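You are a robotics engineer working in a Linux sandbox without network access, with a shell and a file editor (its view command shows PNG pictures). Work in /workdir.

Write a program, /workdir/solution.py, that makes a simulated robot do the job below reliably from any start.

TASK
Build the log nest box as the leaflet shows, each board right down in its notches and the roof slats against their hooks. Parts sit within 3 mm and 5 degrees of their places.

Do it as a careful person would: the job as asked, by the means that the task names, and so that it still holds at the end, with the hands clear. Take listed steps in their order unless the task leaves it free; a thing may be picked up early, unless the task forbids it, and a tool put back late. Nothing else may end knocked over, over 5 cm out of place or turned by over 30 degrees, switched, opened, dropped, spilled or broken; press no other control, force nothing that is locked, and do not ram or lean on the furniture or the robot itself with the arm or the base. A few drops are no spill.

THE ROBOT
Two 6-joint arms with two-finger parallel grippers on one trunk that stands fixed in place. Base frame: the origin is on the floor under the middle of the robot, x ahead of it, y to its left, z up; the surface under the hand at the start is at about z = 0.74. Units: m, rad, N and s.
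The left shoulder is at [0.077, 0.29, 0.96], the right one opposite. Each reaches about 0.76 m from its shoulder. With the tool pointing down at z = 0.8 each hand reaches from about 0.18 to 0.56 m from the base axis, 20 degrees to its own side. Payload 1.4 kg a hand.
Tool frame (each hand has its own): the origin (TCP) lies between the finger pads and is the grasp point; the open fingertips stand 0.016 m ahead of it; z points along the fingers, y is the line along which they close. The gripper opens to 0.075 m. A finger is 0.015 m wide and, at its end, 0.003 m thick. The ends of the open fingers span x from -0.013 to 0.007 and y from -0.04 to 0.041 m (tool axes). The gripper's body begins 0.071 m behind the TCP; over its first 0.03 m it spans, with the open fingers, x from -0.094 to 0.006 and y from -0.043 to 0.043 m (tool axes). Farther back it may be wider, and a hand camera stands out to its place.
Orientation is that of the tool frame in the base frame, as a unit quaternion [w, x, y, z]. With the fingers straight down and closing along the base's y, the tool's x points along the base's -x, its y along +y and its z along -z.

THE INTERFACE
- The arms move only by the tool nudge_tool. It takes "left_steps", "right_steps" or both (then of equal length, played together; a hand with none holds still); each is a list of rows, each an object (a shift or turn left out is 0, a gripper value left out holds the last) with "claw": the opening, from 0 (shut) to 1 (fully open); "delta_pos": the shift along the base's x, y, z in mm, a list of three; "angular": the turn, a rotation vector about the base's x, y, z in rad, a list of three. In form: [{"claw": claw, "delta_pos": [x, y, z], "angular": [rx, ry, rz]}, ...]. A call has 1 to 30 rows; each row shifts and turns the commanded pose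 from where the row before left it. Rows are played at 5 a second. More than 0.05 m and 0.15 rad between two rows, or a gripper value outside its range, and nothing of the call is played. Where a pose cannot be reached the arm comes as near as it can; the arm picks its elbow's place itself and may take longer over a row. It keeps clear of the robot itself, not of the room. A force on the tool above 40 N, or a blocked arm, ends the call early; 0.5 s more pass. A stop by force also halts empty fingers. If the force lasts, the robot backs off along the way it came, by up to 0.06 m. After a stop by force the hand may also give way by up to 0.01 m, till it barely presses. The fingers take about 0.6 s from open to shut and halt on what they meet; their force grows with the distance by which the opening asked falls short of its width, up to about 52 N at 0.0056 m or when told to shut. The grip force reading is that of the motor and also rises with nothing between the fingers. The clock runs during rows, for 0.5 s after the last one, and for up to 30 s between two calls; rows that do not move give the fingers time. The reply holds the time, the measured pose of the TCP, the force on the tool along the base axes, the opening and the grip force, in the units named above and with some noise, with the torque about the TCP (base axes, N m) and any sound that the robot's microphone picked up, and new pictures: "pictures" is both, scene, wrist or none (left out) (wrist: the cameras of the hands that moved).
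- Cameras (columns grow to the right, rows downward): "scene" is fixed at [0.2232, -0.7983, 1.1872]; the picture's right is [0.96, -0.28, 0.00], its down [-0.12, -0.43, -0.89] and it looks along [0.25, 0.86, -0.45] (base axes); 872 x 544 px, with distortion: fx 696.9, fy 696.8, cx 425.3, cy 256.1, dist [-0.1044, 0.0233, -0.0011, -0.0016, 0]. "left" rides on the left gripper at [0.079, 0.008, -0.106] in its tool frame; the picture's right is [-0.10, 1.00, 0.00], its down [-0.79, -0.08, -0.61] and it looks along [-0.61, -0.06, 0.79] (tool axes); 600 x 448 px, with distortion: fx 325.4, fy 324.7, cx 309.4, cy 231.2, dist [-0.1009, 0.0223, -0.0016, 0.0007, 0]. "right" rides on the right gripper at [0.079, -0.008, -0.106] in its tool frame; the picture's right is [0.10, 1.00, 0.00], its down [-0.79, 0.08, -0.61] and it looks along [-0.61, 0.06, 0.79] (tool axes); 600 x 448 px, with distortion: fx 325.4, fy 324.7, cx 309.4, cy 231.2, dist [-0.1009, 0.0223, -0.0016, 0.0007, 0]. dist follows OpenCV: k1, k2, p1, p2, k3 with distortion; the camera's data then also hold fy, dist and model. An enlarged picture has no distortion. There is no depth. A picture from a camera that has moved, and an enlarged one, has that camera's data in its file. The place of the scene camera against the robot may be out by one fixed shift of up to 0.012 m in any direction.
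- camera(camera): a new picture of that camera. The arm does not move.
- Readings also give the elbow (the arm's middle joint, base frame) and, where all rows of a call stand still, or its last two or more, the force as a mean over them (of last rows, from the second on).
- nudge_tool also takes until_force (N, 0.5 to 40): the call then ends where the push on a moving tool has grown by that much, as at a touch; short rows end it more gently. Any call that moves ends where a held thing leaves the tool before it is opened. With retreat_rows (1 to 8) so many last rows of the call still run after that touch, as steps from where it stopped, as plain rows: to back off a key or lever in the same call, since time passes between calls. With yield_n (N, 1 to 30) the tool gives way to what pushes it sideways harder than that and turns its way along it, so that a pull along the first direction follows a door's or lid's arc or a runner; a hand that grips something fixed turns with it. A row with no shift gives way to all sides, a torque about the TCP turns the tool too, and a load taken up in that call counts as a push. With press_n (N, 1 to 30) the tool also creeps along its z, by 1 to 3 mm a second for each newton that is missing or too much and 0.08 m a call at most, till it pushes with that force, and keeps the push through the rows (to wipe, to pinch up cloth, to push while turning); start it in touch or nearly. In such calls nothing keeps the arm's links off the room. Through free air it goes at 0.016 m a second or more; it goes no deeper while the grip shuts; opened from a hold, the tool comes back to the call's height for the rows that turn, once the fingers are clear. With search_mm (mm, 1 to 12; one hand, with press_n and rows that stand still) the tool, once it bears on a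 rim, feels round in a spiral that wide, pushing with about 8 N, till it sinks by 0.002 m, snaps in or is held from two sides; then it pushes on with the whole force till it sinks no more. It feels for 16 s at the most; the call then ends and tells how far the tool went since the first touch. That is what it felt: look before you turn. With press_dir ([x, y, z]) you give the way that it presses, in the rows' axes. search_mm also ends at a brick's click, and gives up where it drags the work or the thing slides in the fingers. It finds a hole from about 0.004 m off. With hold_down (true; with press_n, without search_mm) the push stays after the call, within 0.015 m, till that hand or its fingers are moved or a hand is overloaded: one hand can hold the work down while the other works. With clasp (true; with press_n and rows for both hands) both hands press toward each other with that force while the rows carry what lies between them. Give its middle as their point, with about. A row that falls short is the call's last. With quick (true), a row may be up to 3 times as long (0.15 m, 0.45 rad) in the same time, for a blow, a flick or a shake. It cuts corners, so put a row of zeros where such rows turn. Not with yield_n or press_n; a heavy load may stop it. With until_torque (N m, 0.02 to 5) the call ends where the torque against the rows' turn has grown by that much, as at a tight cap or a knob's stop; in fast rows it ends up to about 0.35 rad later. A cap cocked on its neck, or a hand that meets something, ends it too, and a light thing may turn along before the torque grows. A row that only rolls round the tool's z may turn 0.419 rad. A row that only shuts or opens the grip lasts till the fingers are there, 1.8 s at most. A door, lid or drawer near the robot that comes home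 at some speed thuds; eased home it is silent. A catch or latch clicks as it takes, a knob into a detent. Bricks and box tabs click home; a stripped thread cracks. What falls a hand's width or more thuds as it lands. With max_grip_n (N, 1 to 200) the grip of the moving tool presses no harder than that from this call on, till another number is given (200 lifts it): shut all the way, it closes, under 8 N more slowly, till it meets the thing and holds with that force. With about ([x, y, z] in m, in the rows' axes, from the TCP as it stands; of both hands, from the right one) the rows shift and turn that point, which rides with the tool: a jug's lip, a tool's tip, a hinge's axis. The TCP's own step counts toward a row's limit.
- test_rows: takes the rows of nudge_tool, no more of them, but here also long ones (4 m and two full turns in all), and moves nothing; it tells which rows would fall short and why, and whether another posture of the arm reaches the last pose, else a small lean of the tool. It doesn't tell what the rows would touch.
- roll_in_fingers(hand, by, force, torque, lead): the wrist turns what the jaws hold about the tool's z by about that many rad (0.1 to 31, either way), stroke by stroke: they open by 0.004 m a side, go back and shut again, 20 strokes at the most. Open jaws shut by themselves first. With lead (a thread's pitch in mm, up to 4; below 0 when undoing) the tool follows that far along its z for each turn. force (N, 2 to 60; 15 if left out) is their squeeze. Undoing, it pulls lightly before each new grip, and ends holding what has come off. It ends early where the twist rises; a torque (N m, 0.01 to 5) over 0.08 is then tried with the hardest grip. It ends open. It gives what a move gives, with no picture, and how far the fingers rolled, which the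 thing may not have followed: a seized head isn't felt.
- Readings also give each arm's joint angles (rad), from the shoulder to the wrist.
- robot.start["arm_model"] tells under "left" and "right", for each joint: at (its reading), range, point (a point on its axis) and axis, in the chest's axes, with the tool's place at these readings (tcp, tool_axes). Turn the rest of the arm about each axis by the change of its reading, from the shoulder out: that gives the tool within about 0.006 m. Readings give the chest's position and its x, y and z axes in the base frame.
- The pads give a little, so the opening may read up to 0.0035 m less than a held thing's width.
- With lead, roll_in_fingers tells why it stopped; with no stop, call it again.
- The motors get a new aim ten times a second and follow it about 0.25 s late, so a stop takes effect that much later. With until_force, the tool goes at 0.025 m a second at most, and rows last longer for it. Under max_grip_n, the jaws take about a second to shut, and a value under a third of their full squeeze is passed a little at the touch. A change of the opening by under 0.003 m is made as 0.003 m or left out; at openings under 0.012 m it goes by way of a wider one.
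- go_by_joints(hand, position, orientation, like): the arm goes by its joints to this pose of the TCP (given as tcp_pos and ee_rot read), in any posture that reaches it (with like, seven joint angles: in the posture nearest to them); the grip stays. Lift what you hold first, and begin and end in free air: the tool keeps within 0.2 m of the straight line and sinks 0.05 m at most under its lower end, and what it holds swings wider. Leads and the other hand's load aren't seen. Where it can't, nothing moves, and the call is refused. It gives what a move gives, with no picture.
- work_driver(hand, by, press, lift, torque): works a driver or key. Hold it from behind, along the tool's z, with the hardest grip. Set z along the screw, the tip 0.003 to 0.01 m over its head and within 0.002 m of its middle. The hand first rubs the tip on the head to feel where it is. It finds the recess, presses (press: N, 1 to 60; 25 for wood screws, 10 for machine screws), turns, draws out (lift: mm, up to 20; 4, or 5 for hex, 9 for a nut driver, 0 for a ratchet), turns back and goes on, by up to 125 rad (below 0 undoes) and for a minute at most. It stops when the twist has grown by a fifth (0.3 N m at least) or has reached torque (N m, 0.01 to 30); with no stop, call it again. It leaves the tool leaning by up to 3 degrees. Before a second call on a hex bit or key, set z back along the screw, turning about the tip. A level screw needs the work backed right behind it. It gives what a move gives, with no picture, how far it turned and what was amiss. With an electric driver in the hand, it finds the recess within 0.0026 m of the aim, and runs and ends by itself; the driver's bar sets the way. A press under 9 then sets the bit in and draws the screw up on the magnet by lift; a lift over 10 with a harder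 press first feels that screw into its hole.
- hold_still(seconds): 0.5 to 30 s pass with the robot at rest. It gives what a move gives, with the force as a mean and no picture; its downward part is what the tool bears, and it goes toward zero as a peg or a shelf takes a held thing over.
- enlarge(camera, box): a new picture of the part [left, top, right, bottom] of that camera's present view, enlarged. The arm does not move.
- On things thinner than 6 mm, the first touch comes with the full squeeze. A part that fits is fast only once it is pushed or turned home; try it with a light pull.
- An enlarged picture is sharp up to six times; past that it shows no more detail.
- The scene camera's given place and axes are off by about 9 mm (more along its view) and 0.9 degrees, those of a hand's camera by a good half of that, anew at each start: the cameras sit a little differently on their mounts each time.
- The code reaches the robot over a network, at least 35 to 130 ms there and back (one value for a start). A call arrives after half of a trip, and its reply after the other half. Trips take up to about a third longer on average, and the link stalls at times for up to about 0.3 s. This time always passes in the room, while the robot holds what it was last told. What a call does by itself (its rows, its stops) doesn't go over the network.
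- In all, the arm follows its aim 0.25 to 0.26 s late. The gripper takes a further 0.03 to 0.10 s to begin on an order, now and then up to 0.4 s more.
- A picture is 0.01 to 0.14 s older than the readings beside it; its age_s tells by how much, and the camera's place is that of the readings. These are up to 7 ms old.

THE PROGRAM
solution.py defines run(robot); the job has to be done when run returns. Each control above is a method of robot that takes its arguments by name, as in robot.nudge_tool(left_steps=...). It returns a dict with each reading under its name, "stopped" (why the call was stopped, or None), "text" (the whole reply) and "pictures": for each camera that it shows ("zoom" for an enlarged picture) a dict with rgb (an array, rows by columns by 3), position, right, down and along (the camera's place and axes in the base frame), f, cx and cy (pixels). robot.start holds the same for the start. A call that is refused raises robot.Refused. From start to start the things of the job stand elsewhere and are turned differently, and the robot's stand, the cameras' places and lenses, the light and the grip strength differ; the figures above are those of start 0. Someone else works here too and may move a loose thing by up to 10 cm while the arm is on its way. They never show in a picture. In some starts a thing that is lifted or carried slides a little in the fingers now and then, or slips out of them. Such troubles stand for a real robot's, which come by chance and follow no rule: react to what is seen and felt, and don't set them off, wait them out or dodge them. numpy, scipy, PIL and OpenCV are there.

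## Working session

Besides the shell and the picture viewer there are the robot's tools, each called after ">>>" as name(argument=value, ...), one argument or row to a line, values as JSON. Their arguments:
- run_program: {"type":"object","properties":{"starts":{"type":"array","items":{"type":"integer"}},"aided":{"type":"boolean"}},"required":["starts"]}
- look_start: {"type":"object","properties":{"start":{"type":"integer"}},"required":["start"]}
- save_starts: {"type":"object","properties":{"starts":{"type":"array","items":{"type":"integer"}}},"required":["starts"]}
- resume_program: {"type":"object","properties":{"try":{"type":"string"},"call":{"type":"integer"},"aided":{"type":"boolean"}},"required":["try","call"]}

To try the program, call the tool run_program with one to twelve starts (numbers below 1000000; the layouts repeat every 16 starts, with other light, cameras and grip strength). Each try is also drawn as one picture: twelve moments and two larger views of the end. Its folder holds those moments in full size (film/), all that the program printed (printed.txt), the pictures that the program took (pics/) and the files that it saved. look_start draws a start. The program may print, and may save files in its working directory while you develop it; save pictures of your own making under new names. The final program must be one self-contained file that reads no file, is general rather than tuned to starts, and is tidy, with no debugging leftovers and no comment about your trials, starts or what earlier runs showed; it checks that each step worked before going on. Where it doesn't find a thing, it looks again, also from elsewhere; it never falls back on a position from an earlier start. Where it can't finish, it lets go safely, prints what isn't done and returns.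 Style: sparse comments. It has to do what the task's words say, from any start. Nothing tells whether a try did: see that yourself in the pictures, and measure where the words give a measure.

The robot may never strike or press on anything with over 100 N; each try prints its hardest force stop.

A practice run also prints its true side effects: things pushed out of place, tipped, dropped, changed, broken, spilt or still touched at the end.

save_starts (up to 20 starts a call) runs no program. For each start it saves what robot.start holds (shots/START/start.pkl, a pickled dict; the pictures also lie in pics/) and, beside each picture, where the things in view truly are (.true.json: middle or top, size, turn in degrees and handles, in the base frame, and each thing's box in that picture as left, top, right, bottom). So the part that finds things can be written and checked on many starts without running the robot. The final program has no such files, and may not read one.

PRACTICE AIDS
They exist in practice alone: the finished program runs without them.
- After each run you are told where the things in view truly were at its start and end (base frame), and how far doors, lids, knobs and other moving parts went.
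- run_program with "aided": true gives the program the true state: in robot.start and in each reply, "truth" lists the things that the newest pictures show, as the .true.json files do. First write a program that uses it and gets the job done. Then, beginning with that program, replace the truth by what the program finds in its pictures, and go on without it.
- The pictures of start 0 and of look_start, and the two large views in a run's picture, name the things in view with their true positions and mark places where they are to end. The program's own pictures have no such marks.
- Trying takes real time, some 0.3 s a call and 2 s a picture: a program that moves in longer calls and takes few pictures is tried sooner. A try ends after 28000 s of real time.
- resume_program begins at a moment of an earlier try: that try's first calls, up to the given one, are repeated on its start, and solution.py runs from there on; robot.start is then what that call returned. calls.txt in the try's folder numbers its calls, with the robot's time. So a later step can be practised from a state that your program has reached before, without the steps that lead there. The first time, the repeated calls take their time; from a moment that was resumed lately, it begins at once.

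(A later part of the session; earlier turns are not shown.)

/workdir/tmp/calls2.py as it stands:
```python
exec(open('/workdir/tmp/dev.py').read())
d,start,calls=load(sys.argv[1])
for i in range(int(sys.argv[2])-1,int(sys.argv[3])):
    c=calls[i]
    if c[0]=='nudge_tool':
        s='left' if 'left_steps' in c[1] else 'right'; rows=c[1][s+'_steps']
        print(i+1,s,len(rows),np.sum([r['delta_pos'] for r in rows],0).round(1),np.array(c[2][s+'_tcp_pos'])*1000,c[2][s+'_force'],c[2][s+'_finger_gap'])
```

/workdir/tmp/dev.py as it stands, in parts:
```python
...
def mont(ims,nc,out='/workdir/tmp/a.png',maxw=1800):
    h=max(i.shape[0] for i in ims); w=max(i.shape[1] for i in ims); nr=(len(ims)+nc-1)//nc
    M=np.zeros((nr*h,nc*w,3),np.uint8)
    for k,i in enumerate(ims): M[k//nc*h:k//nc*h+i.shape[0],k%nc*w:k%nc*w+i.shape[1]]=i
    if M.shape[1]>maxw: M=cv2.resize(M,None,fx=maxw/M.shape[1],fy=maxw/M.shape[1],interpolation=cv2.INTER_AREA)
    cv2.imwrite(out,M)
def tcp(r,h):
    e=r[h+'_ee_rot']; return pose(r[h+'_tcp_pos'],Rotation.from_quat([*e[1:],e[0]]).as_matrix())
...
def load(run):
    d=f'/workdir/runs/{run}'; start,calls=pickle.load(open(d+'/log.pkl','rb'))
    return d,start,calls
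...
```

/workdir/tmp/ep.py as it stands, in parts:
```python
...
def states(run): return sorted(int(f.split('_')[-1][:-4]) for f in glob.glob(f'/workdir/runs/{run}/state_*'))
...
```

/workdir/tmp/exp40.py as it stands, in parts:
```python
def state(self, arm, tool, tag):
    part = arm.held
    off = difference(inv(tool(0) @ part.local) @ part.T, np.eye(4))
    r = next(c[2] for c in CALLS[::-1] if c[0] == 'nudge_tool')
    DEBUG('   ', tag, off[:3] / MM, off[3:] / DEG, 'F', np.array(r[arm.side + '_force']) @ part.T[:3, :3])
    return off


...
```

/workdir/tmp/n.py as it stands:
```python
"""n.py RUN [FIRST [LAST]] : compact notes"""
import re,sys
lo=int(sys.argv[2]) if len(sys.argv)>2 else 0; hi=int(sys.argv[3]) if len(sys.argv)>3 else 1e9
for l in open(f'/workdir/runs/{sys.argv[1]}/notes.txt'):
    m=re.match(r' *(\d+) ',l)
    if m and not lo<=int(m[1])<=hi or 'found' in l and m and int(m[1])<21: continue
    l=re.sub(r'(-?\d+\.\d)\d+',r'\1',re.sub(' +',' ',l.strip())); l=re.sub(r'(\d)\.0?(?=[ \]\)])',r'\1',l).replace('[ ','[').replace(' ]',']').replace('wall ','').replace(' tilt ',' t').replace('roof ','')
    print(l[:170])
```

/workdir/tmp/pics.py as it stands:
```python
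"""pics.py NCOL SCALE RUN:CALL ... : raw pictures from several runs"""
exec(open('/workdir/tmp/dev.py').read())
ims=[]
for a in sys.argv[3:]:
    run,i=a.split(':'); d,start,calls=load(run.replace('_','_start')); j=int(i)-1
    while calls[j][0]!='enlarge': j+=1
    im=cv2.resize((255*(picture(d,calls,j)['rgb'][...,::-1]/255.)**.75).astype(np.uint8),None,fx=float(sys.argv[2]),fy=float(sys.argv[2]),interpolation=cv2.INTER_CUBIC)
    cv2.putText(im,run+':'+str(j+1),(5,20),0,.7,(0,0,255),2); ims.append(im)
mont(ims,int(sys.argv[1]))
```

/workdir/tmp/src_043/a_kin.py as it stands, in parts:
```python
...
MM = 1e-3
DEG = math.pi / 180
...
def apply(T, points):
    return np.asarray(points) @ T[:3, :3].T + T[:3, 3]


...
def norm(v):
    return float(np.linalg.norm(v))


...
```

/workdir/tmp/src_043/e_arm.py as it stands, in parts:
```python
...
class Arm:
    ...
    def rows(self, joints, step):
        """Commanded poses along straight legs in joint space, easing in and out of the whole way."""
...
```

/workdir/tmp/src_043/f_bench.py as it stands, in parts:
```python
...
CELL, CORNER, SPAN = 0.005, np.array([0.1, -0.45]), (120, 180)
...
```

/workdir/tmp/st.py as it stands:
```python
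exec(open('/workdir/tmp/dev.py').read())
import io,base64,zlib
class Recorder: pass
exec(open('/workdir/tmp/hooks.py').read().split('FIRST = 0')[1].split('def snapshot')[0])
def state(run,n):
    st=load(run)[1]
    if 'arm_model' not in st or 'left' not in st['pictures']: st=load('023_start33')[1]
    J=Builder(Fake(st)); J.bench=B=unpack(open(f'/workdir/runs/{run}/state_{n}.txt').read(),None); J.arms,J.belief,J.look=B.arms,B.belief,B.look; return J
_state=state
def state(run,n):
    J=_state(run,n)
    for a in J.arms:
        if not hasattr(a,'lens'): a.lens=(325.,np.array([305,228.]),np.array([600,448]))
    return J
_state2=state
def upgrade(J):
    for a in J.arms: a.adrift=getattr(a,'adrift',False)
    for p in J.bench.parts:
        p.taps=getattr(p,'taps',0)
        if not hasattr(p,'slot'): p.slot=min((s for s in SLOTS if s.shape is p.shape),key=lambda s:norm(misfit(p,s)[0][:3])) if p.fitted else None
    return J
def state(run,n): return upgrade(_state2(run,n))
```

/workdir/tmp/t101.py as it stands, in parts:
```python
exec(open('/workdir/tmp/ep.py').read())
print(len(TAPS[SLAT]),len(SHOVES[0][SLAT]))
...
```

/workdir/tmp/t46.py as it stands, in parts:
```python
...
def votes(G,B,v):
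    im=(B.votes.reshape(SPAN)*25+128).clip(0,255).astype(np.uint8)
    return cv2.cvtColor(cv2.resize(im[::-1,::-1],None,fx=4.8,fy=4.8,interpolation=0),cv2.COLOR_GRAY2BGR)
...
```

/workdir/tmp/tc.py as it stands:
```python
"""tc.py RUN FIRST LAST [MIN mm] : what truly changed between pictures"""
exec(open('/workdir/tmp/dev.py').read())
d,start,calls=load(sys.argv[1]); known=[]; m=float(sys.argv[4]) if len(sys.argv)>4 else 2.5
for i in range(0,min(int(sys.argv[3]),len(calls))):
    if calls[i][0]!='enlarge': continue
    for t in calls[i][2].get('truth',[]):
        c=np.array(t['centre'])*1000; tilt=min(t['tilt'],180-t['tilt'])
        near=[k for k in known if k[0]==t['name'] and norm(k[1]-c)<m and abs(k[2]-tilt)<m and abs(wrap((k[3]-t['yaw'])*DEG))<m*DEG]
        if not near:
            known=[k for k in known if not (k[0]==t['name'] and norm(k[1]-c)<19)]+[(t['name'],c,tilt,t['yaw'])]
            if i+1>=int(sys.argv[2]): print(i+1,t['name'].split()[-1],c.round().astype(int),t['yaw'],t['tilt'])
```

View /workdir/tmp/a.png

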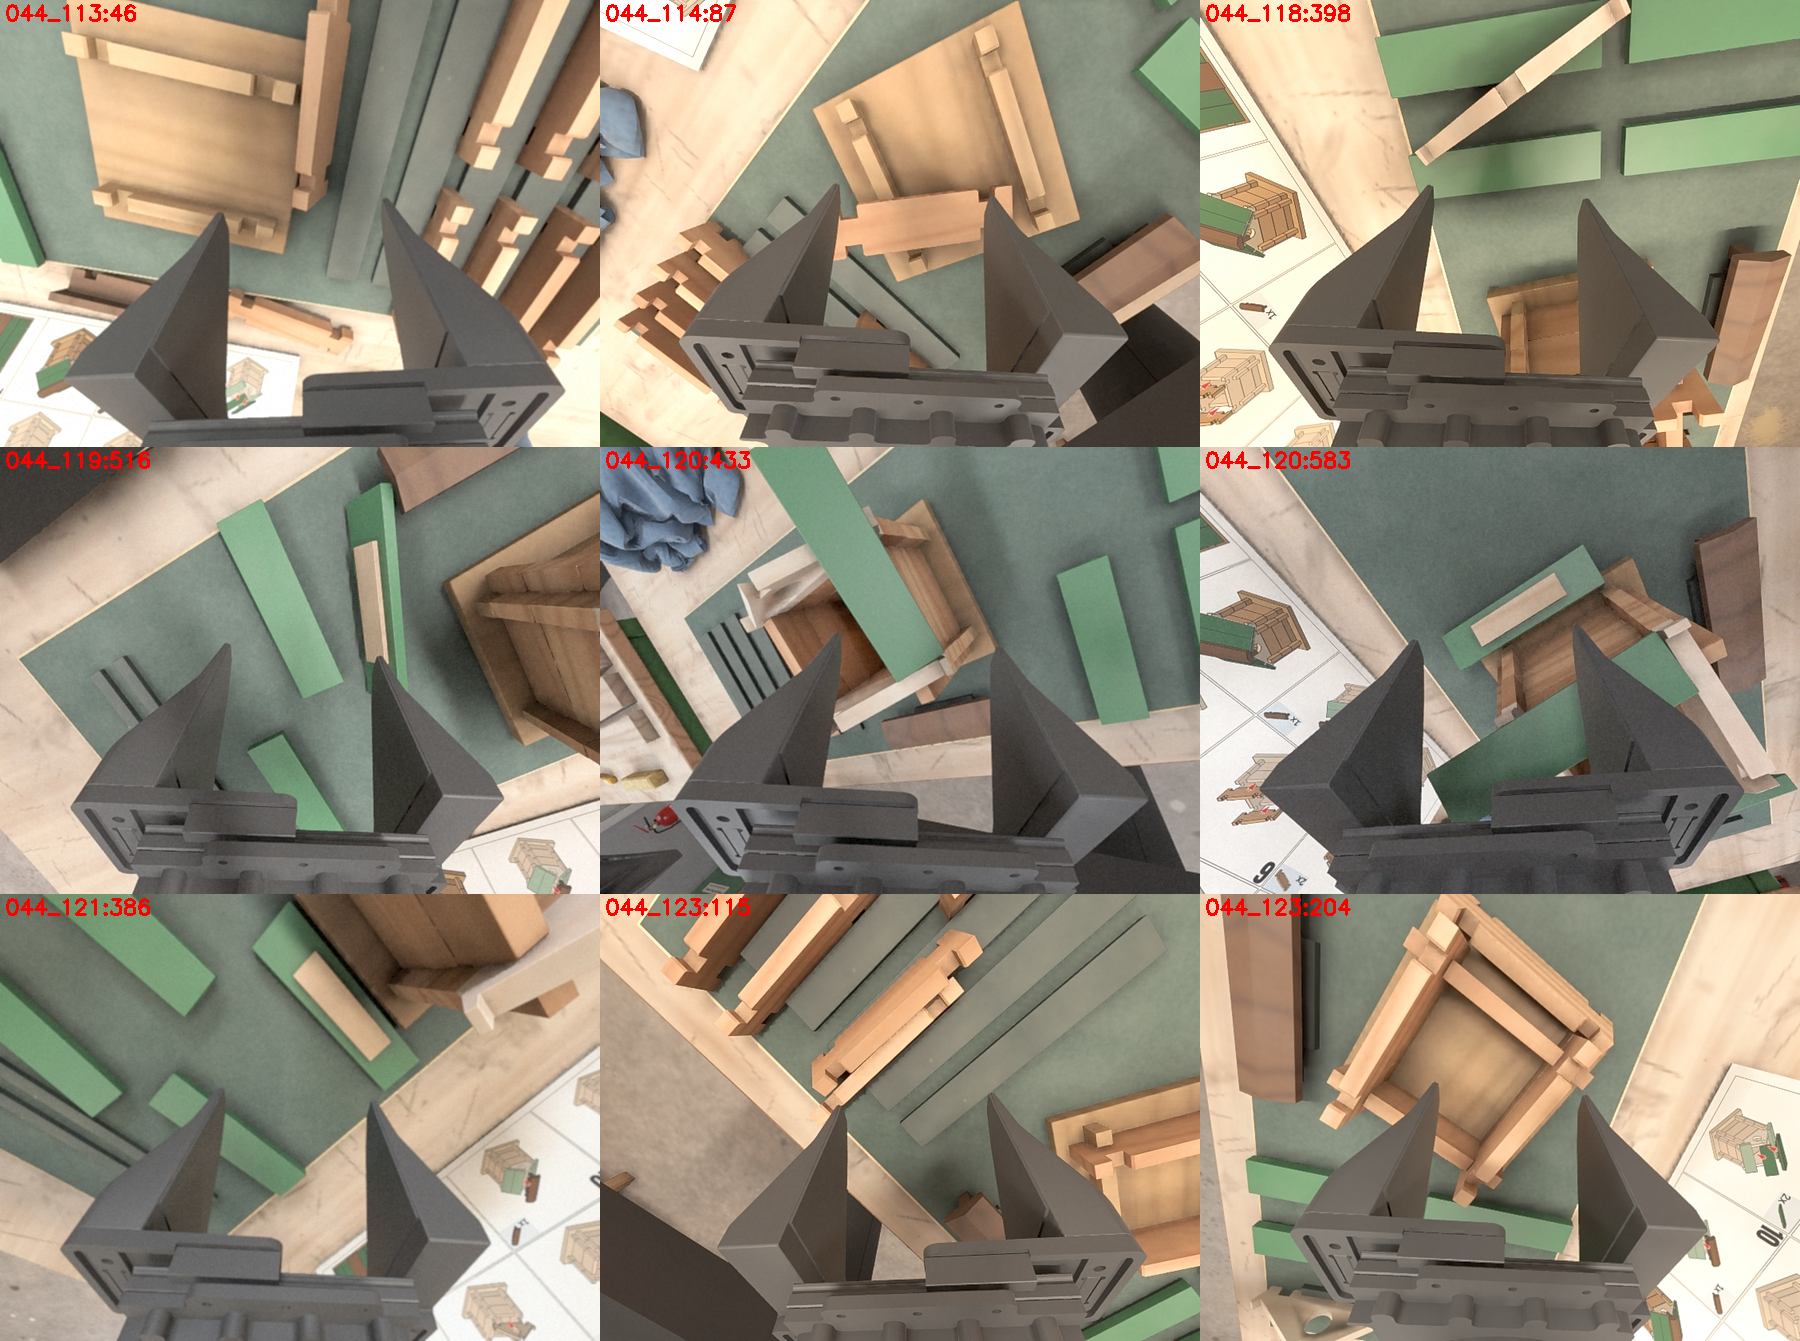

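```bash
cd /workdir && python tmp/n.py 044_start115 19 62 | grep -v refind | cut -c1-150; python tmp/tc.py 044_start115 19 62 | cut -c1-100;  python tmp/pics.py 3 1 044_115:22 044_115:46 044_115:51; grep -h "sites" runs/0*_start{19,35,51,67,83,99}/notes.txt | cut -c1-140
```

```text
20 lost board (543.4 78.6 752.8 | -84.2 t89.9)
20 lost gable (453.7 -376.2 749.6 | -178 t1.5)
20 survey board gable
20 inspect [600 0 750] right (532.1 26.3 881.7 | -25.8 t34.7)
22 found board (551.2 88.1 748.4 | 95.7 t89.8) 3.7 0
22 inspect [570 0 750] right (534.2 -7 876.8 | -48.1 t18.2)
24 inspect [570 -140 750] right (548.1 -119.9 873.5 | -57.8 t16.5)
26 inspect [570 140 750] left (540.2 101.3 868.2 | 47.5 t21)
29 inspect [420 0 750] left (379.6 -17.1 879.5 | 25.9 t18.9)
31 inspect [420 -140 750] left (382.6 -136.9 871.6 | 12.3 t16.1)
33 inspect [420 140 750] left (404.5 102.9 870.9 | 48.9 t16.8)
35 inspect [570 -280 750] right (565.1 -299.6 867.6 | 81.6 t11.8)
38 found gable (455.1 -375.3 750 | -177.9 t0) 17.1 0
38 sites 372 (401.5 17.4 749.8 | -91.3 t0) 32.2 (380 -10 750 | 157.5 t0) 28.6
40 take left floor (401.4 17.4 749.8 | -91.3 t0) tool (453.8 32.5 783.9 | 88.7 t10) moved [-0 0 0]
43 gap 11.9 [-0.8 0.5 0] [-0 0.1 -0.1]
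51 set down (375.3 -1.8 753.9 | -22.5 t2.9) (380 -10 750 | -22.5 t0)
51 sites 96 (375.3 -1.8 753.9 | -22.5 t2.9) 41.5 (375.3 -1.8 753.9 | -22.5 t2.9) 41.5
51 choose board 0 0.7
55 take right board (267.1 138.8 769.8 | 2 t0) tool (280.6 139.3 782.8 | 2 t0) moved [0 0.1 -0]
58 gap 11.2 [-0.3 -0.1 -1.1] [-0.1 -0.1 -0]
60 DROPPED board 6 17
61 lost board (342.3 107.3 881.8 | 143.7 t8.2)
61 TROUBLE a board slipped out of the right hand
61 inspect [342.3 107.2 750] right (305.4 117 872.2 | -30.3 t20.6)
46 floor [364  -8 803] -23.0 2
51 floor [364  -9 771] -23.0 3
 38 sites 401 (401.1 13.3 749.9 | -91.6 tilt 0.1) 27.30 (390.0 -0.0 750.0 | 157.5 tilt 0.0) 24.81
 38 sites 395 (401.3 13.7 749.9 | -91.5 tilt 0.1) 27.29 (401.3 13.7 749.9 | -91.5 tilt 0.1) 27.29
 38 sites 394 (401.4 13.5 749.8 | 88.4 tilt 0.1) 27.23 (401.4 13.5 749.8 | 88.4 tilt 0.1) 27.23
 20 sites 371 (400.8 18.1 749.8 | -91.3 tilt 0.0) 26.94 (400.8 18.1 749.8 | -91.3 tilt 0.0) 26.94
 40 sites 398 (402.0 15.5 749.8 | 88.6 tilt 0.1) 27.29 (402.0 15.5 749.8 | 88.6 tilt 0.1) 27.29
 38 sites 378 (401.2 19.2 749.8 | -91.0 tilt 0.0) 32.15 (400.0 -10.0 750.0 | 157.5 tilt 0.0) 29.04
 41 sites 396 (402.1 13.8 749.7 | -91.5 tilt 0.0) 32.29 (400.0 -10.0 750.0 | 165.0 tilt 0.0) 30.38
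```

View /workdir/tmp/a.png

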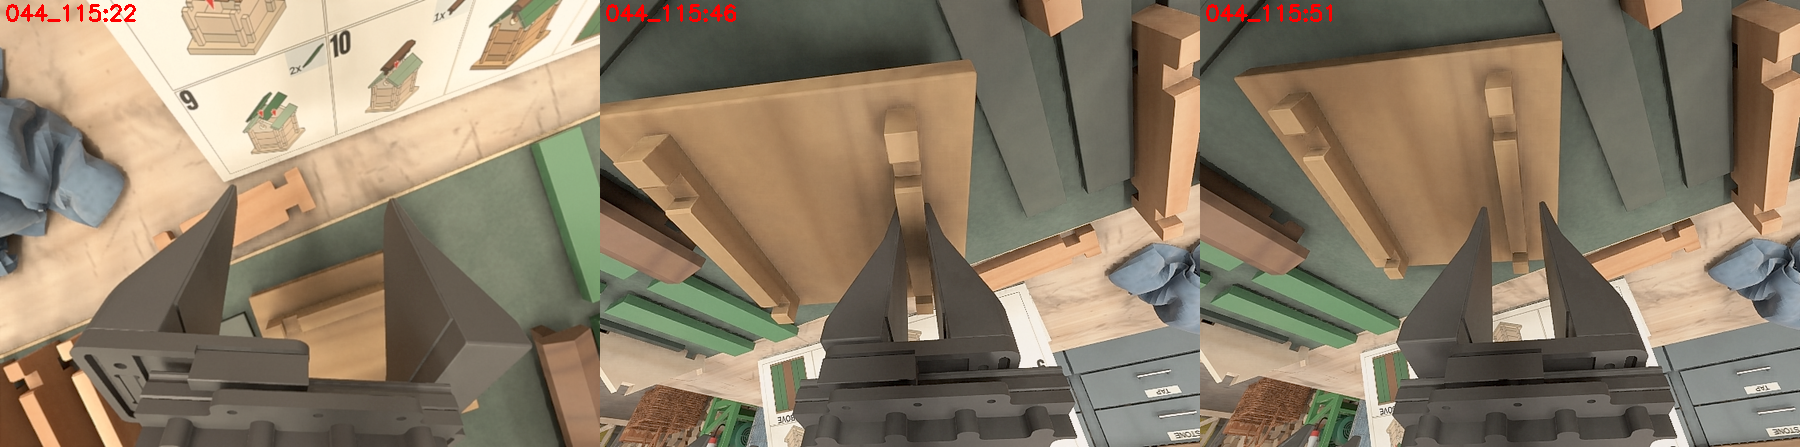

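```bash
cd /workdir && cat > tmp/t102.py <<'E'
exec(open('/workdir/tmp/ep.py').read())
ims=[]
for a in sys.argv[1:]:
    run,n=a.split(':'); run=run.replace('_','_start'); J=state(run,min(s for s in states(run) if s>=int(n))); v=J.bench.votes.reshape(SPAN)
    im=np.dstack([np.full(SPAN,90),90+np.clip(v*40,0,165),90+np.clip(-v*40,0,165)]).astype(np.uint8); im=cv2.resize(im,None,fx=5,fy=5,interpolation=cv2.INTER_NEAREST)
    for p in J.bench.parts:
        c=((apply(p.T,p.shape.corners)[:,:2]-CORNER)/CELL*5)[:,::-1].astype(np.int32); cv2.polylines(im,[cv2.convexHull(c)],True,(255,255,255),1)
    ims.append(im[::-1,::-1][60:520])
mont(ims,2)
E
python tmp/t102.py 044_115:38 044_115:51 044_116:21 044_113:20
```

```text
(no output)
```

View /workdir/tmp/a.png

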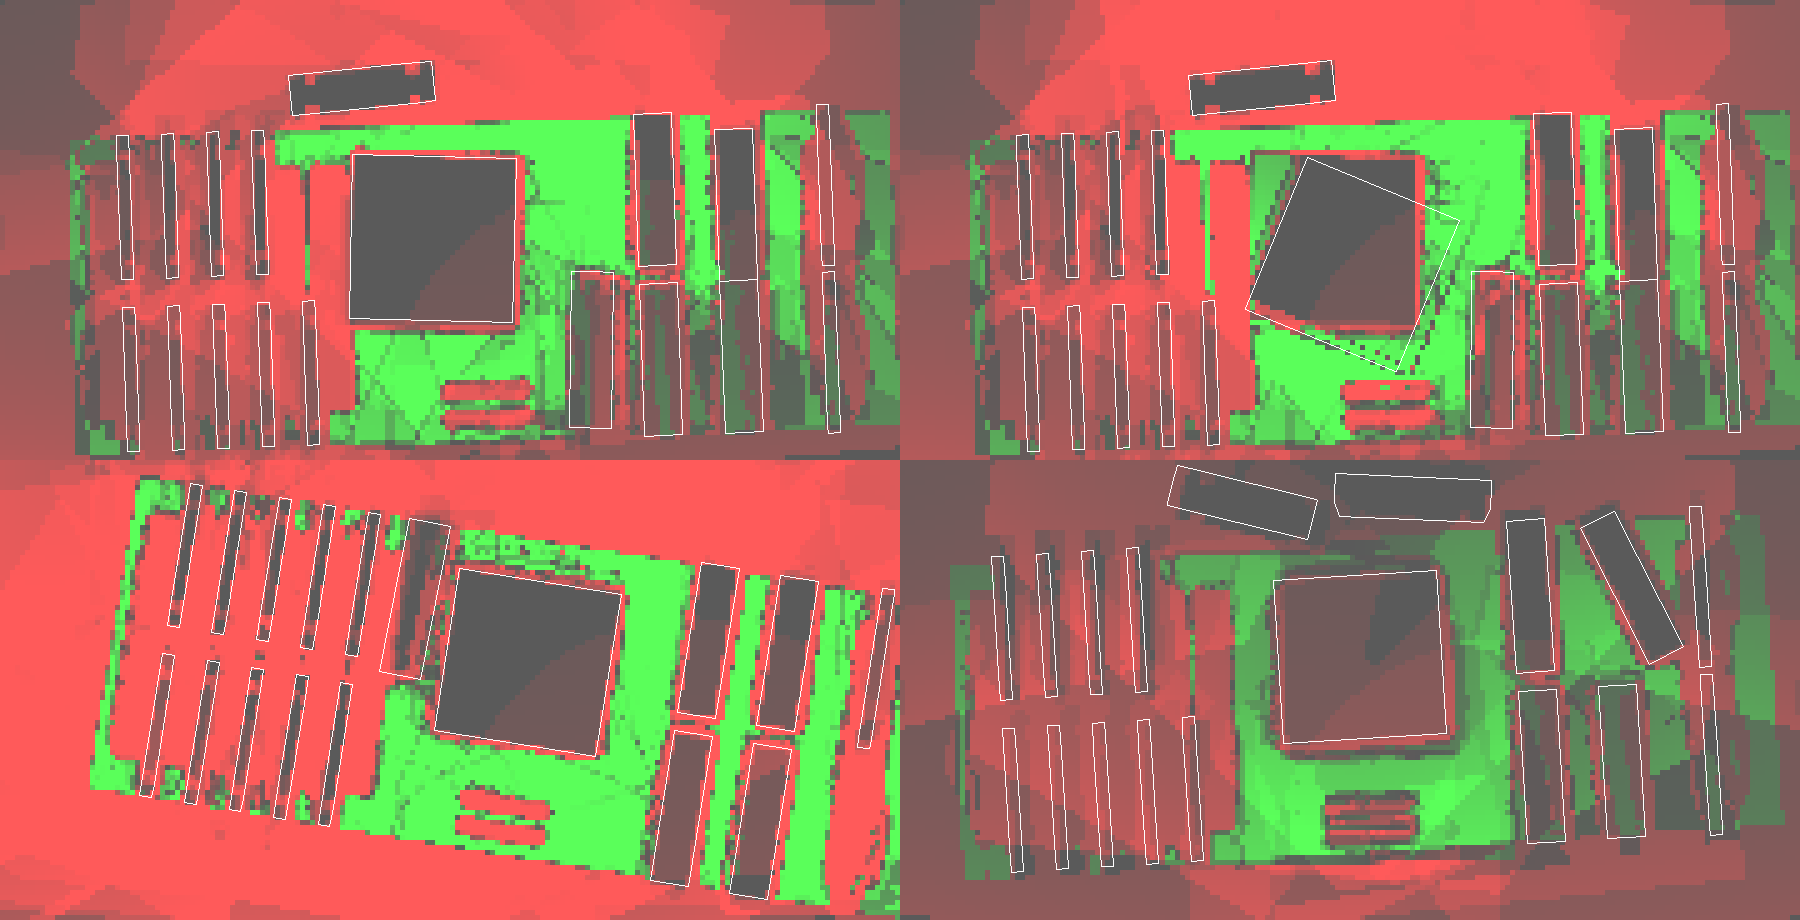

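```bash
cd /workdir && python tmp/n.py 044_start122 255 296 | grep -vE "refind|slid" | cut -c1-150; python tmp/tc.py 044_start122 250 345 | cut -c1-100; python tmp/calls2.py 044_start122 260 286; echo; python tmp/n.py 044_start117 21 | grep -E -B3 "missed|STOPPED" | grep -vE "refind|slid"| cut -c1-150
```

```text
255 STOPPED stopped in row 6 (left hand): the held thing left the tool; the commanded pose is now the measured one clock: 342.7 left_tcp_pos: [0.5, 0.
255 DROPPED board 8 16
256 lost board (528.1 174.8 858.5 | -38.4 t2.8)
256 TROUBLE a board slipped out of the left hand
256 inspect [528.1 174.7 750] left (516 149.5 867.9 | 70.1 t12.6)
259 found board (528.3 244.7 763 | 153.9 t86.4) 45.7 0
259 choose board 3 6.6
261 take left board (528.4 244.6 763.3 | 154 t86.4) tool (471.4 273.3 785.2 | 154.6 t4) moved [0.1 -0.1 0.4]
265 lost board (488.3 339.6 769.7 | -179.5 t0.1)
265 gap 58 [-9.5 -57 -9.1] [7 -2.7 13.6]
267 TROUBLE the fingers missed the board
267 inspect [488.2 339.6 750] left (503 321.6 874.9 | 129.6 t10.8)
269 found board (488.2 340.6 769.8 | 0.4 t0) 38.3 0
269 choose board 3 6.7
271 take left board (534.7 239.7 761.1 | 155.1 t86.2) tool (498.4 257.5 779.7 | 157.2 t21.7) moved [0.2 -0.7 -0.9]
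275 gap 58 [13 -67.5 19.8] [12.7 1.9 13.1]
277 TROUBLE the fingers missed the board
277 choose board 3 7.4
279 take left board (534.2 240.6 762 | 155.3 t86.3) tool (467.7 244.7 787.1 | -117.2 t18.4) moved [-0.5 0.7 1]
283 gap 23 [51.1 -19.5 -26.5] [8.9 -3.9 10.1]
285 TROUBLE the fingers missed the board
285 choose board 3 7.3
287 take left board (542.4 237.2 760.5 | 158.8 t89) tool (476.9 243.1 781.3 | 68.9 t6.8) moved [-0.1 -1.1 1.1]
291 gap 23 [-57.9 11.9 1.3] [0.4 -1.5 6.1]
293 TROUBLE the fingers missed the board
293 choose board 3 6.8
296 take left board (550.8 237.2 761.8 | 170.4 t88.8) tool (482 249.1 782.3 | 171 t23.5) moved [4.3 -3.1 5.2]
259 board [517 241 763] -26.0 94
265 board [523 237 764] -24.0 90
265 board [477 331 771] 1.0 16
269 board [523 237 762] -25.0 94
269 board [477 337 770] 1.0 0
283 board [532 232 762] -22.0 93
291 board [537 231 764] -13.0 90
295 board [537 232 759] -12.0 92
308 board [537 232 764] -12.0 90
312 board [539 234 759] -5.0 91
312 board [479 342 771] 1.0 23
319 board [539 234 764] -5.0 90
323 board [540 234 759] -5.0 91
332 board [541 233 759] -1.0 90
260 left 13 [-43.4 129.1 -40.2] [457.9 318.7 810.3] [0.9, 0.0, 0.0] 0.058
262 left 4 [ -1.1  -1.8 -33.5] [455.3 318.1 780.7] [-1.9, 0.1, 3.1] 0.058
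263 left 2 [  5.6 -12.5   1. ] [457.4 311.5 781.1] [-1.8, 1.0, 2.0] 0.058
264 left 1 [ 1.5 -2.2 -0.3] [458.7 308.5 780.6] [-0.9, 0.6, 4.0] 0.058
266 left 1 [0. 0. 0.] [458.7 308.6 780.8] [-0.9, 0.5, 3.3] 0.058
267 left 6 [-10.3  51.3  42.1] [451.3 352.8 815.1] [-2.6, 0.0, -0.2] 0.058
268 left 7 [34.1 12.6 36.8] [487.3 367.9 854.8] [5.3, -1.7, -0.5] 0.0751
270 left 8 [ -2.2 -61.1 -51.2] [484.4 306.7 807.2] [-2.1, -0.3, 1.4] 0.058
272 left 4 [ -0.4  -5.2 -35. ] [490.7 305.5 803.8] [-3.5, -0.5, 17.5] 0.058
273 left 3 [ -1.5 -13.3 -23. ] [497.4 302.6 800.7] [-8.5, 0.0, 24.6] 0.058
274 left 1 [-6.3  0.1  0.1] [497.2 302.6 800.6] [-7.5, 0.5, 27.2] 0.058
276 left 1 [0. 0. 0.] [497.2 302.7 800.5] [-7.0, -0.7, 25.6] 0.058
277 left 8 [15.1 61.5 68.5] [489.1 346.2 809. ] [0.7, 0.4, -1.7] 0.058
278 left 11 [-33.9 -63.6  -5.5] [457.3 285.7 809.9] [-1.9, -0.3, 0.5] 0.023
280 left 4 [ -6.1   1.9 -31.5] [449.9 286.9 779.4] [0.5, -0.2, 0.9] 0.023
281 left 2 [  5.6 -11.4   1.1] [453.8 277.5 780.2] [-7.3, 1.8, 1.7] 0.023
282 left 1 [-0.1 -0.4 -0. ] [454.4 278.1 780.2] [-6.8, 1.2, 1.1] 0.023
284 left 1 [0. 0. 0.] [454.9 277.5 780.6] [-2.8, 0.7, 0.9] 0.023
285 left 6 [ 1.1 49.3 39.2] [458.5 321.4 818.5] [-5.4, -0.1, 0.0] 0.023
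286 left 27 [  7.6 -38.2 -13. ] [465.5 287.9 807.5] [-0.6, -0.7, 0.9] 0.023

379 take left board (416.8 76.5 758.5 | -159.8 t79.9) tool (478.6 101.4 769.8 | -159.8 t10.1) moved [0.1 1 -4.1]
383 gap 58.1 [1.9 -0.4 11.1] [0.5 -0.1 0.3]
385 TROUBLE the fingers missed the board
385 choose board 4 7.9
387 take left board (416.7 76.4 758.6 | -159.9 t79.2) tool (468.6 124.4 767.4 | 110.2 t30.8) moved [-0.2 -0 0.1]
392 gap 0 [4.6 -2.2 8] [0 0.2 0.3]
394 TROUBLE the fingers missed the board
--
397 take left board (413.9 78.4 765.2 | -160 t61.3) tool (342.1 85 763.7 | 110.1 t58.7) moved [-3 3.1 -2.7]
398 STOPPED stopped in row 9 (left hand): the force on the tool passed its limit at 40 N (the readings are from after the stop); the commanded pose is
399 STOPPED stopped in row 2 (left hand): the force on the tool passed its limit at 40 N (the readings are from after the stop); the commanded pose is
400 STOPPED stopped in row 2 (left hand): the force on the tool passed its limit at 45 N (the readings are from after the stop); the commanded pose is
--
401 gap 22 [8.6 -9.5 13.8] [3.2 -0.9 2.3]
403 TROUBLE the fingers missed the board
--
405 choose board 4 7.8
407 take left board (414 78 765 | -159.9 t61.1) tool (474.5 106.3 775.6 | -159.9 t28.9) moved [0 -0 0]
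411 gap 49.7 [0.5 2.6 10.6] [-0.1 0.4 -0]
413 TROUBLE the fingers missed the board
--
656 take right ridge (279.1 -5.5 750.7 | 86.9 t0.3) tool (277.7 -29.1 792 | -92.9 t38) moved [-0 0 0]
660 gap 59.8 [20.4 9.8 -0] [-1.2 5 3.8]
662 TROUBLE the fingers missed the ridge
```

```bash
cd /workdir && python tmp/n.py 044_start118 508 660 | grep -vE "refind|slid|line|outlook|watch|inspect" | cut -c1-130 | tail -48; python tmp/tc.py 044_start118 590 700 | cut -c1-100 | head -40
```

```text
508 found slat (484.3 -278.2 754 | -7.2 t0) 29.4 0
508 choose gable 5 2.4
510 take right gable (473.4 -252.5 764.1 | -159.9 t0.1) tool (440 -264.7 800 | -160 t37.9) moved [0 -0.1 -0.1]
514 gap 11 [-0.1 -0.7 -0.5] [0 -0.2 -0]
519 hover True [-1.6 -0.8 49.1]
522 entry True [-0.8 0.5 30.9]
527 wriggle 0 [-0.1 0.2 0.9 0 -0 0.1]
530 down [0.3 -0.3 1.2] [-0.7 -0.3 -0.1] play [0.3 0.1]
530 square [0.8 -0.2 -0]
535 placed [0.6 1 1] [-0.1 -0.1 0.7] 0 (464.1 7.7 749.6 | 89.7 t0.1)
535 choose slat 6 0.0
537 take right slat (492.7 -198.5 754.2 | 172.8 t0.1) tool (476.5 -196.5 769.4 | 172.8 t9.9) moved [-0 -0 -0]
541 gap 37.2 [-0.4 0.1 -0.1] [-0.2 -0 0]
545 hover True [1.4 -4 47.2]
548 entry True [0.2 4.6 36.7]
557 down [1.1 0.2 0.7] [0.1 -0.2 -0.2] play [0 1]
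561 placed [0.5 0.9 0.6] [-0 -0 -0.3] 0 (464 7.6 749.6 | 89.9 t0.1)
561 choose slat 6 6.1
563 take right slat (323.7 -177.1 754.5 | -7.2 t0.1) tool (388.5 -185.3 767.3 | 172.7 t30.1) moved [-0 -0 -0]
566 gap 37.2 [-0.7 -0.3 -0.4] [0.2 0.2 0]
572 take left slat (345.8 -86.9 938.4 | -66.8 t31.1) tool (325.8 -49.3 931.7 | 93 t67.2) moved [0.3 -0 -1.4]
575 gap 37.2 [0.2 -0.7 0.1] [0.3 -0.1 0.2]
582 hover True [-0.4 -2.6 43.5]
585 entry True [-0.7 4.4 33.3]
595 down [1.8 -0.8 0.2] [-0.6 -0.3 -0.5] play [0.4 1.1]
599 down [-0.3 -0.8 0.2] [0.2 -0.4 -0.2] play [0.4 1.6]
603 placed [0.9 1.5 -0] [0.4 0.4 0.4] 0 (464.3 7.7 749.6 | 89.8 t0.1)
603 choose slat 7 0.1
605 take right slat (482.8 -278.1 754.1 | -7.3 t0) tool (466.6 -276.1 769.3 | 172.8 t10) moved [-0 -0 -0]
609 gap 37 [-0.3 -0.2 -0.3] [0.1 -0 0]
615 hover True [-0.8 -6.7 42.2]
618 entry True [0.6 3.5 37.1]
628 down [1 0.5 1.8] [0.3 -0 0] play [-0 -0.3]
632 placed [-0.7 -5.5 1.6] [0.1 0.3 0.5] 0 (464.1 7.8 749.6 | 89.9 t0.1)
635 again [-0.7 -5.2 2.8] [-0.8 0.3 0] 0
637 again [-0.7 -5.3 2.9] [-1.6 0.3 0] 0
637 TROUBLE the slat does not sit right
641 shove 4.5 -1 0.0
643 take right slat (463.5 -23.4 912 | 0.5 t33.6) tool (388.4 -2.3 943.5 | -89.6 t43.7) moved [-0.2 -0.1 -0.3]
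648 lost slat (468.9 -49.7 912 | 22.6 t33.6)
654 lost slat (465.1 -50.3 893.5 | 0.3 t34.7)
594 gable [401   2 896] 90.0 0
594 slat [455  57 898] -91.0 35
598 slat [452  57 898] -90.0 34
602 slat [453  60 895] -90.0 35
631 slat [453 -59 900] -90.0 53
648 slat [455 -59 900] -90.0 49
```

```bash
cd /workdir && python tmp/n.py 044_start118 612 637 | grep -vE "slid|outlook|inspect" | cut -c1-130; python tmp/calls2.py 044_start118 622 632;  python tmp/pics.py 3 1 044_118:627 044_118:631 044_118:635;  cp tmp/a.png tmp/b.png; python tmp/pics.py 3 1 044_118:618 044_118:628 044_118:632; python - <<'E'
import cv2,numpy as np
a,b=cv2.imread('/workdir/tmp/a.png'),cv2.imread('/workdir/tmp/b.png'); a=cv2.resize(a,None,fx=1800/a.shape[1],fy=1800/a.shape[1]); cv2.imwrite('/workdir/tmp/a.png',np.vstack([b,a]))
E
```

```text
615 watch True [-0.2 -0 -0.4 -0 -0 0]
615 hover True [-0.8 -6.7 42.2]
618 watch True [-0.1 0 0.2 0 -0 0]
618 entry True [0.6 3.5 37.1]
619 line 28 [0.3 -3.1 -30.4] [-0.2 0.3 -0.1]
620 line 26 [-0.5 1 -24.2] [0.1 -0 0.2]
621 line 24 [-0.9 1.3 -24.1] [0 0 0.2]
622 line 22 [1.4 0.5 -20.7] [0.3 -0.2 -0.2]
623 line 19 [-0.1 0.3 -19.2] [0.1 -0.2 0]
624 line 14 [-2.2 -1.6 -16] [-0.4 0.5 0]
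625 line 12 [0.7 -1.2 -9.6] [-0.1 0 -0.1]
628 watch True [-0.1 -0.2 0 0.1 0.2 -0]
628 down [1 0.5 1.8] [0.3 -0 0] play [-0 -0.3]
632 watch True [-0.2 -0 0 -0.2 0 0]
632 placed [-0.7 -5.5 1.6] [0.1 0.3 0.5] 0 (464.1 7.8 749.6 | 89.9 t0.1)
635 again [-0.7 -5.2 2.8] [-0.8 0.3 0] 0
637 again [-0.7 -5.3 2.9] [-1.6 0.3 0] 0
637 TROUBLE the slat does not sit right
622 right 1 [-0.8  2.4 -0.9] [434.1 -35.6 946.3] [-2.5, -2.2, 0.5] 0.037
623 right 1 [ 1.6  1.5 -1.1] [435.7 -34.6 945.3] [-1.7, -2.0, -1.3] 0.037
624 right 1 [-0.   3.3 -4.1] [437.8 -31.  943.9] [0.4, 0.0, 0.4] 0.037
625 right 1 [-2.2  1.  -4.2] [434.9 -27.7 938.4] [1.4, -0.5, 0.5] 0.037
626 right 3 [  0.6   6.9 -11.5] [436.  -23.2 931.9] [2.3, -0.8, 2.8] 0.037
629 right 1 [0. 0. 0.] [436.1 -21.2 932.9] [0.0, -0.5, 0.9] 0.046
630 right 5 [  1.  -26.6  42.5] [437.1 -47.2 963.5] [-1.5, -0.6, -2.2] 0.046
```

View /workdir/tmp/a.png

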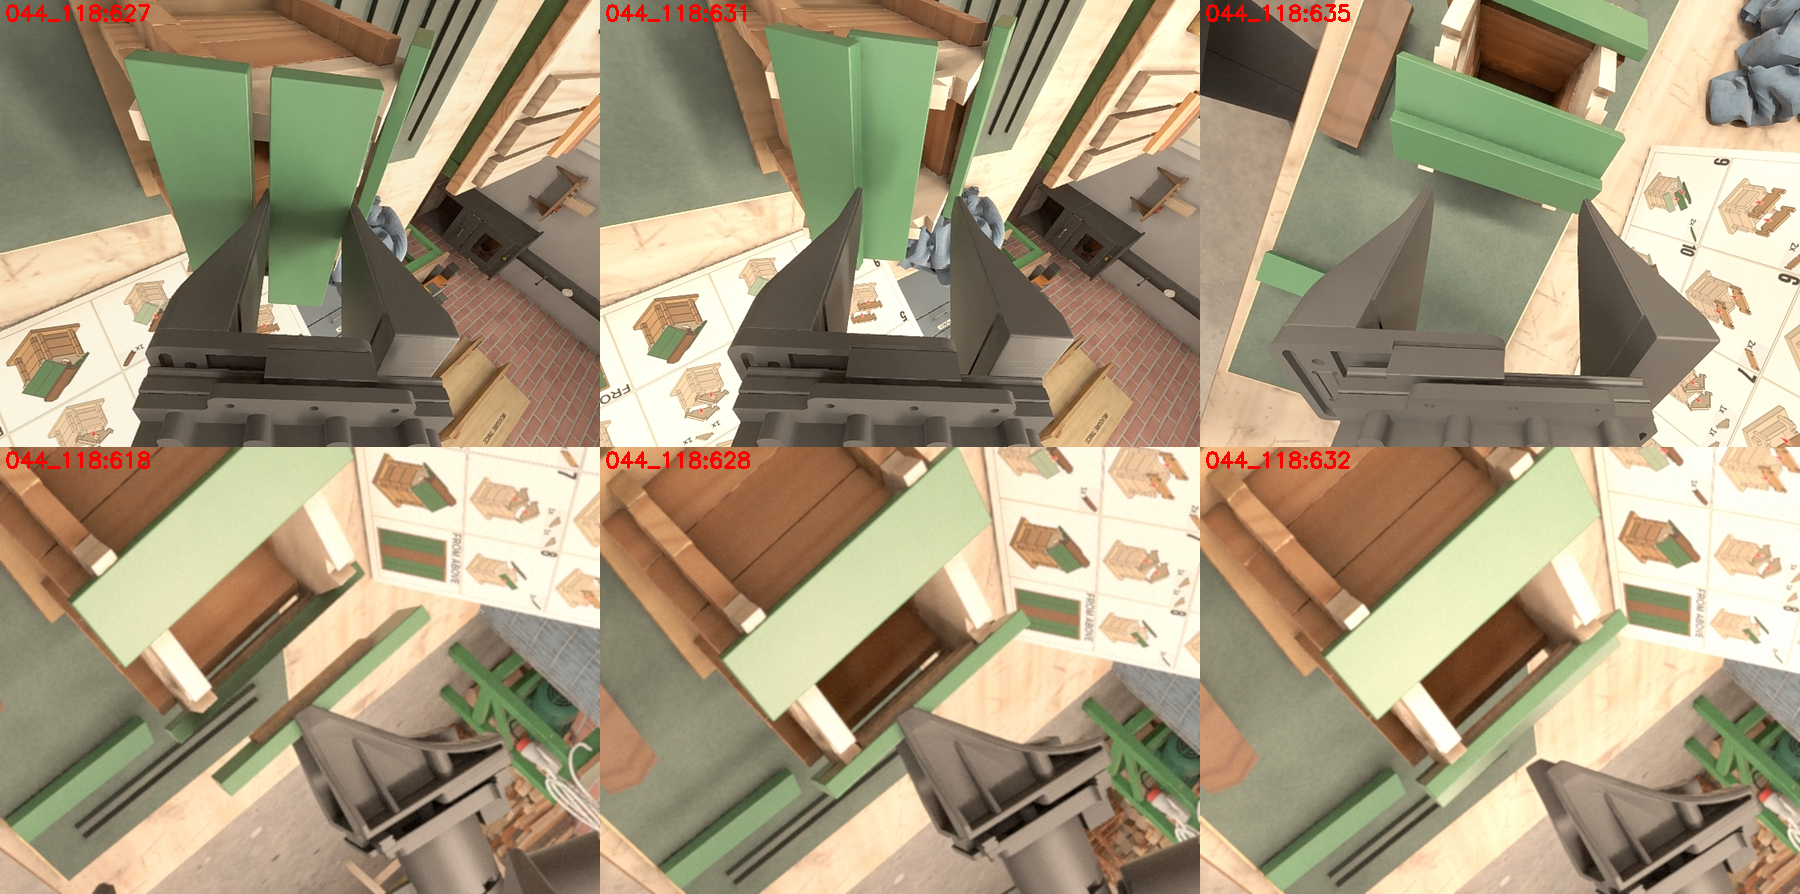

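```bash
cd /workdir && cat > tmp/t103.py <<'E'
exec(open('/workdir/tmp/dev.py').read())
R=[]
for d in sorted(sum((glob.glob(f'/workdir/runs/{a}*') for a in sys.argv[1:]),[])):
    run=d.split('/')[-1]; calls=load(run)[2]
    for i,c in enumerate(calls[:-1]):
        if c[0]!='nudge_tool' or calls[i+1][0]!='nudge_tool': continue
        h='left' if 'left_steps' in c[1] else 'right'; rows=c[1][h+'_steps']
        if len(rows)==1 and 0.55<rows[0].get('claw',0)<0.63 and h+'_steps' in calls[i+1][1]:
            j=max(k for k in range(i) if calls[k][0]=='nudge_tool')
            T0,T1,T2=tcp(calls[j][2],h),tcp(c[2],h),tcp(calls[i+1][2],h)
            if not .45<abs(T1[2,1])<.7 or T1[2,3]>.95: continue
            up=T1[:3,1]*np.sign(T1[2,1]); hz=up*[1,1,0]; hz/=norm(hz); up=hz*math.cos(35*DEG)+Z*math.sin(35*DEG); n=Z*math.cos(35*DEG)-hz*math.sin(35*DEG)
            cmd=np.sum([r['delta_pos'] for r in calls[i+1][1][h+'_steps']],0)
            R.append((T1[2,3]>.917,(T1-T0)[:3,3]@up/MM,(T2-T1)[:3,3]@up/MM,(T2-T1)[:3,3]@n/MM,cmd@up,cmd@n))
R=np.array(R)
for u in (0,1): print(u,sum(R[:,0]==u),'\n',np.percentile(R[R[:,0]==u,1:],[2,25,50,75,98],axis=0))
E
python tmp/t103.py 039 041 044
```

```text
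0 58 
 [[-1.77 -3.93 37.59 -2.31 46.02]
 [-0.7  -2.46 38.87  0.25 47.  ]
 [-0.13 -1.2  40.08  1.3  48.06]
 [ 0.39  0.16 41.51  2.21 48.64]
 [ 1.7   5.2  48.78  4.79 49.78]]
1 64 
 [[-1.34 -4.29 36.27 -4.32 45.55]
 [ 0.94 -2.24 39.78  2.17 48.26]
 [ 1.6  -0.97 41.29  2.88 49.19]
 [ 2.38  2.74 44.1   3.45 49.86]
 [ 3.55  6.62 54.63  4.97 55.29]]
```

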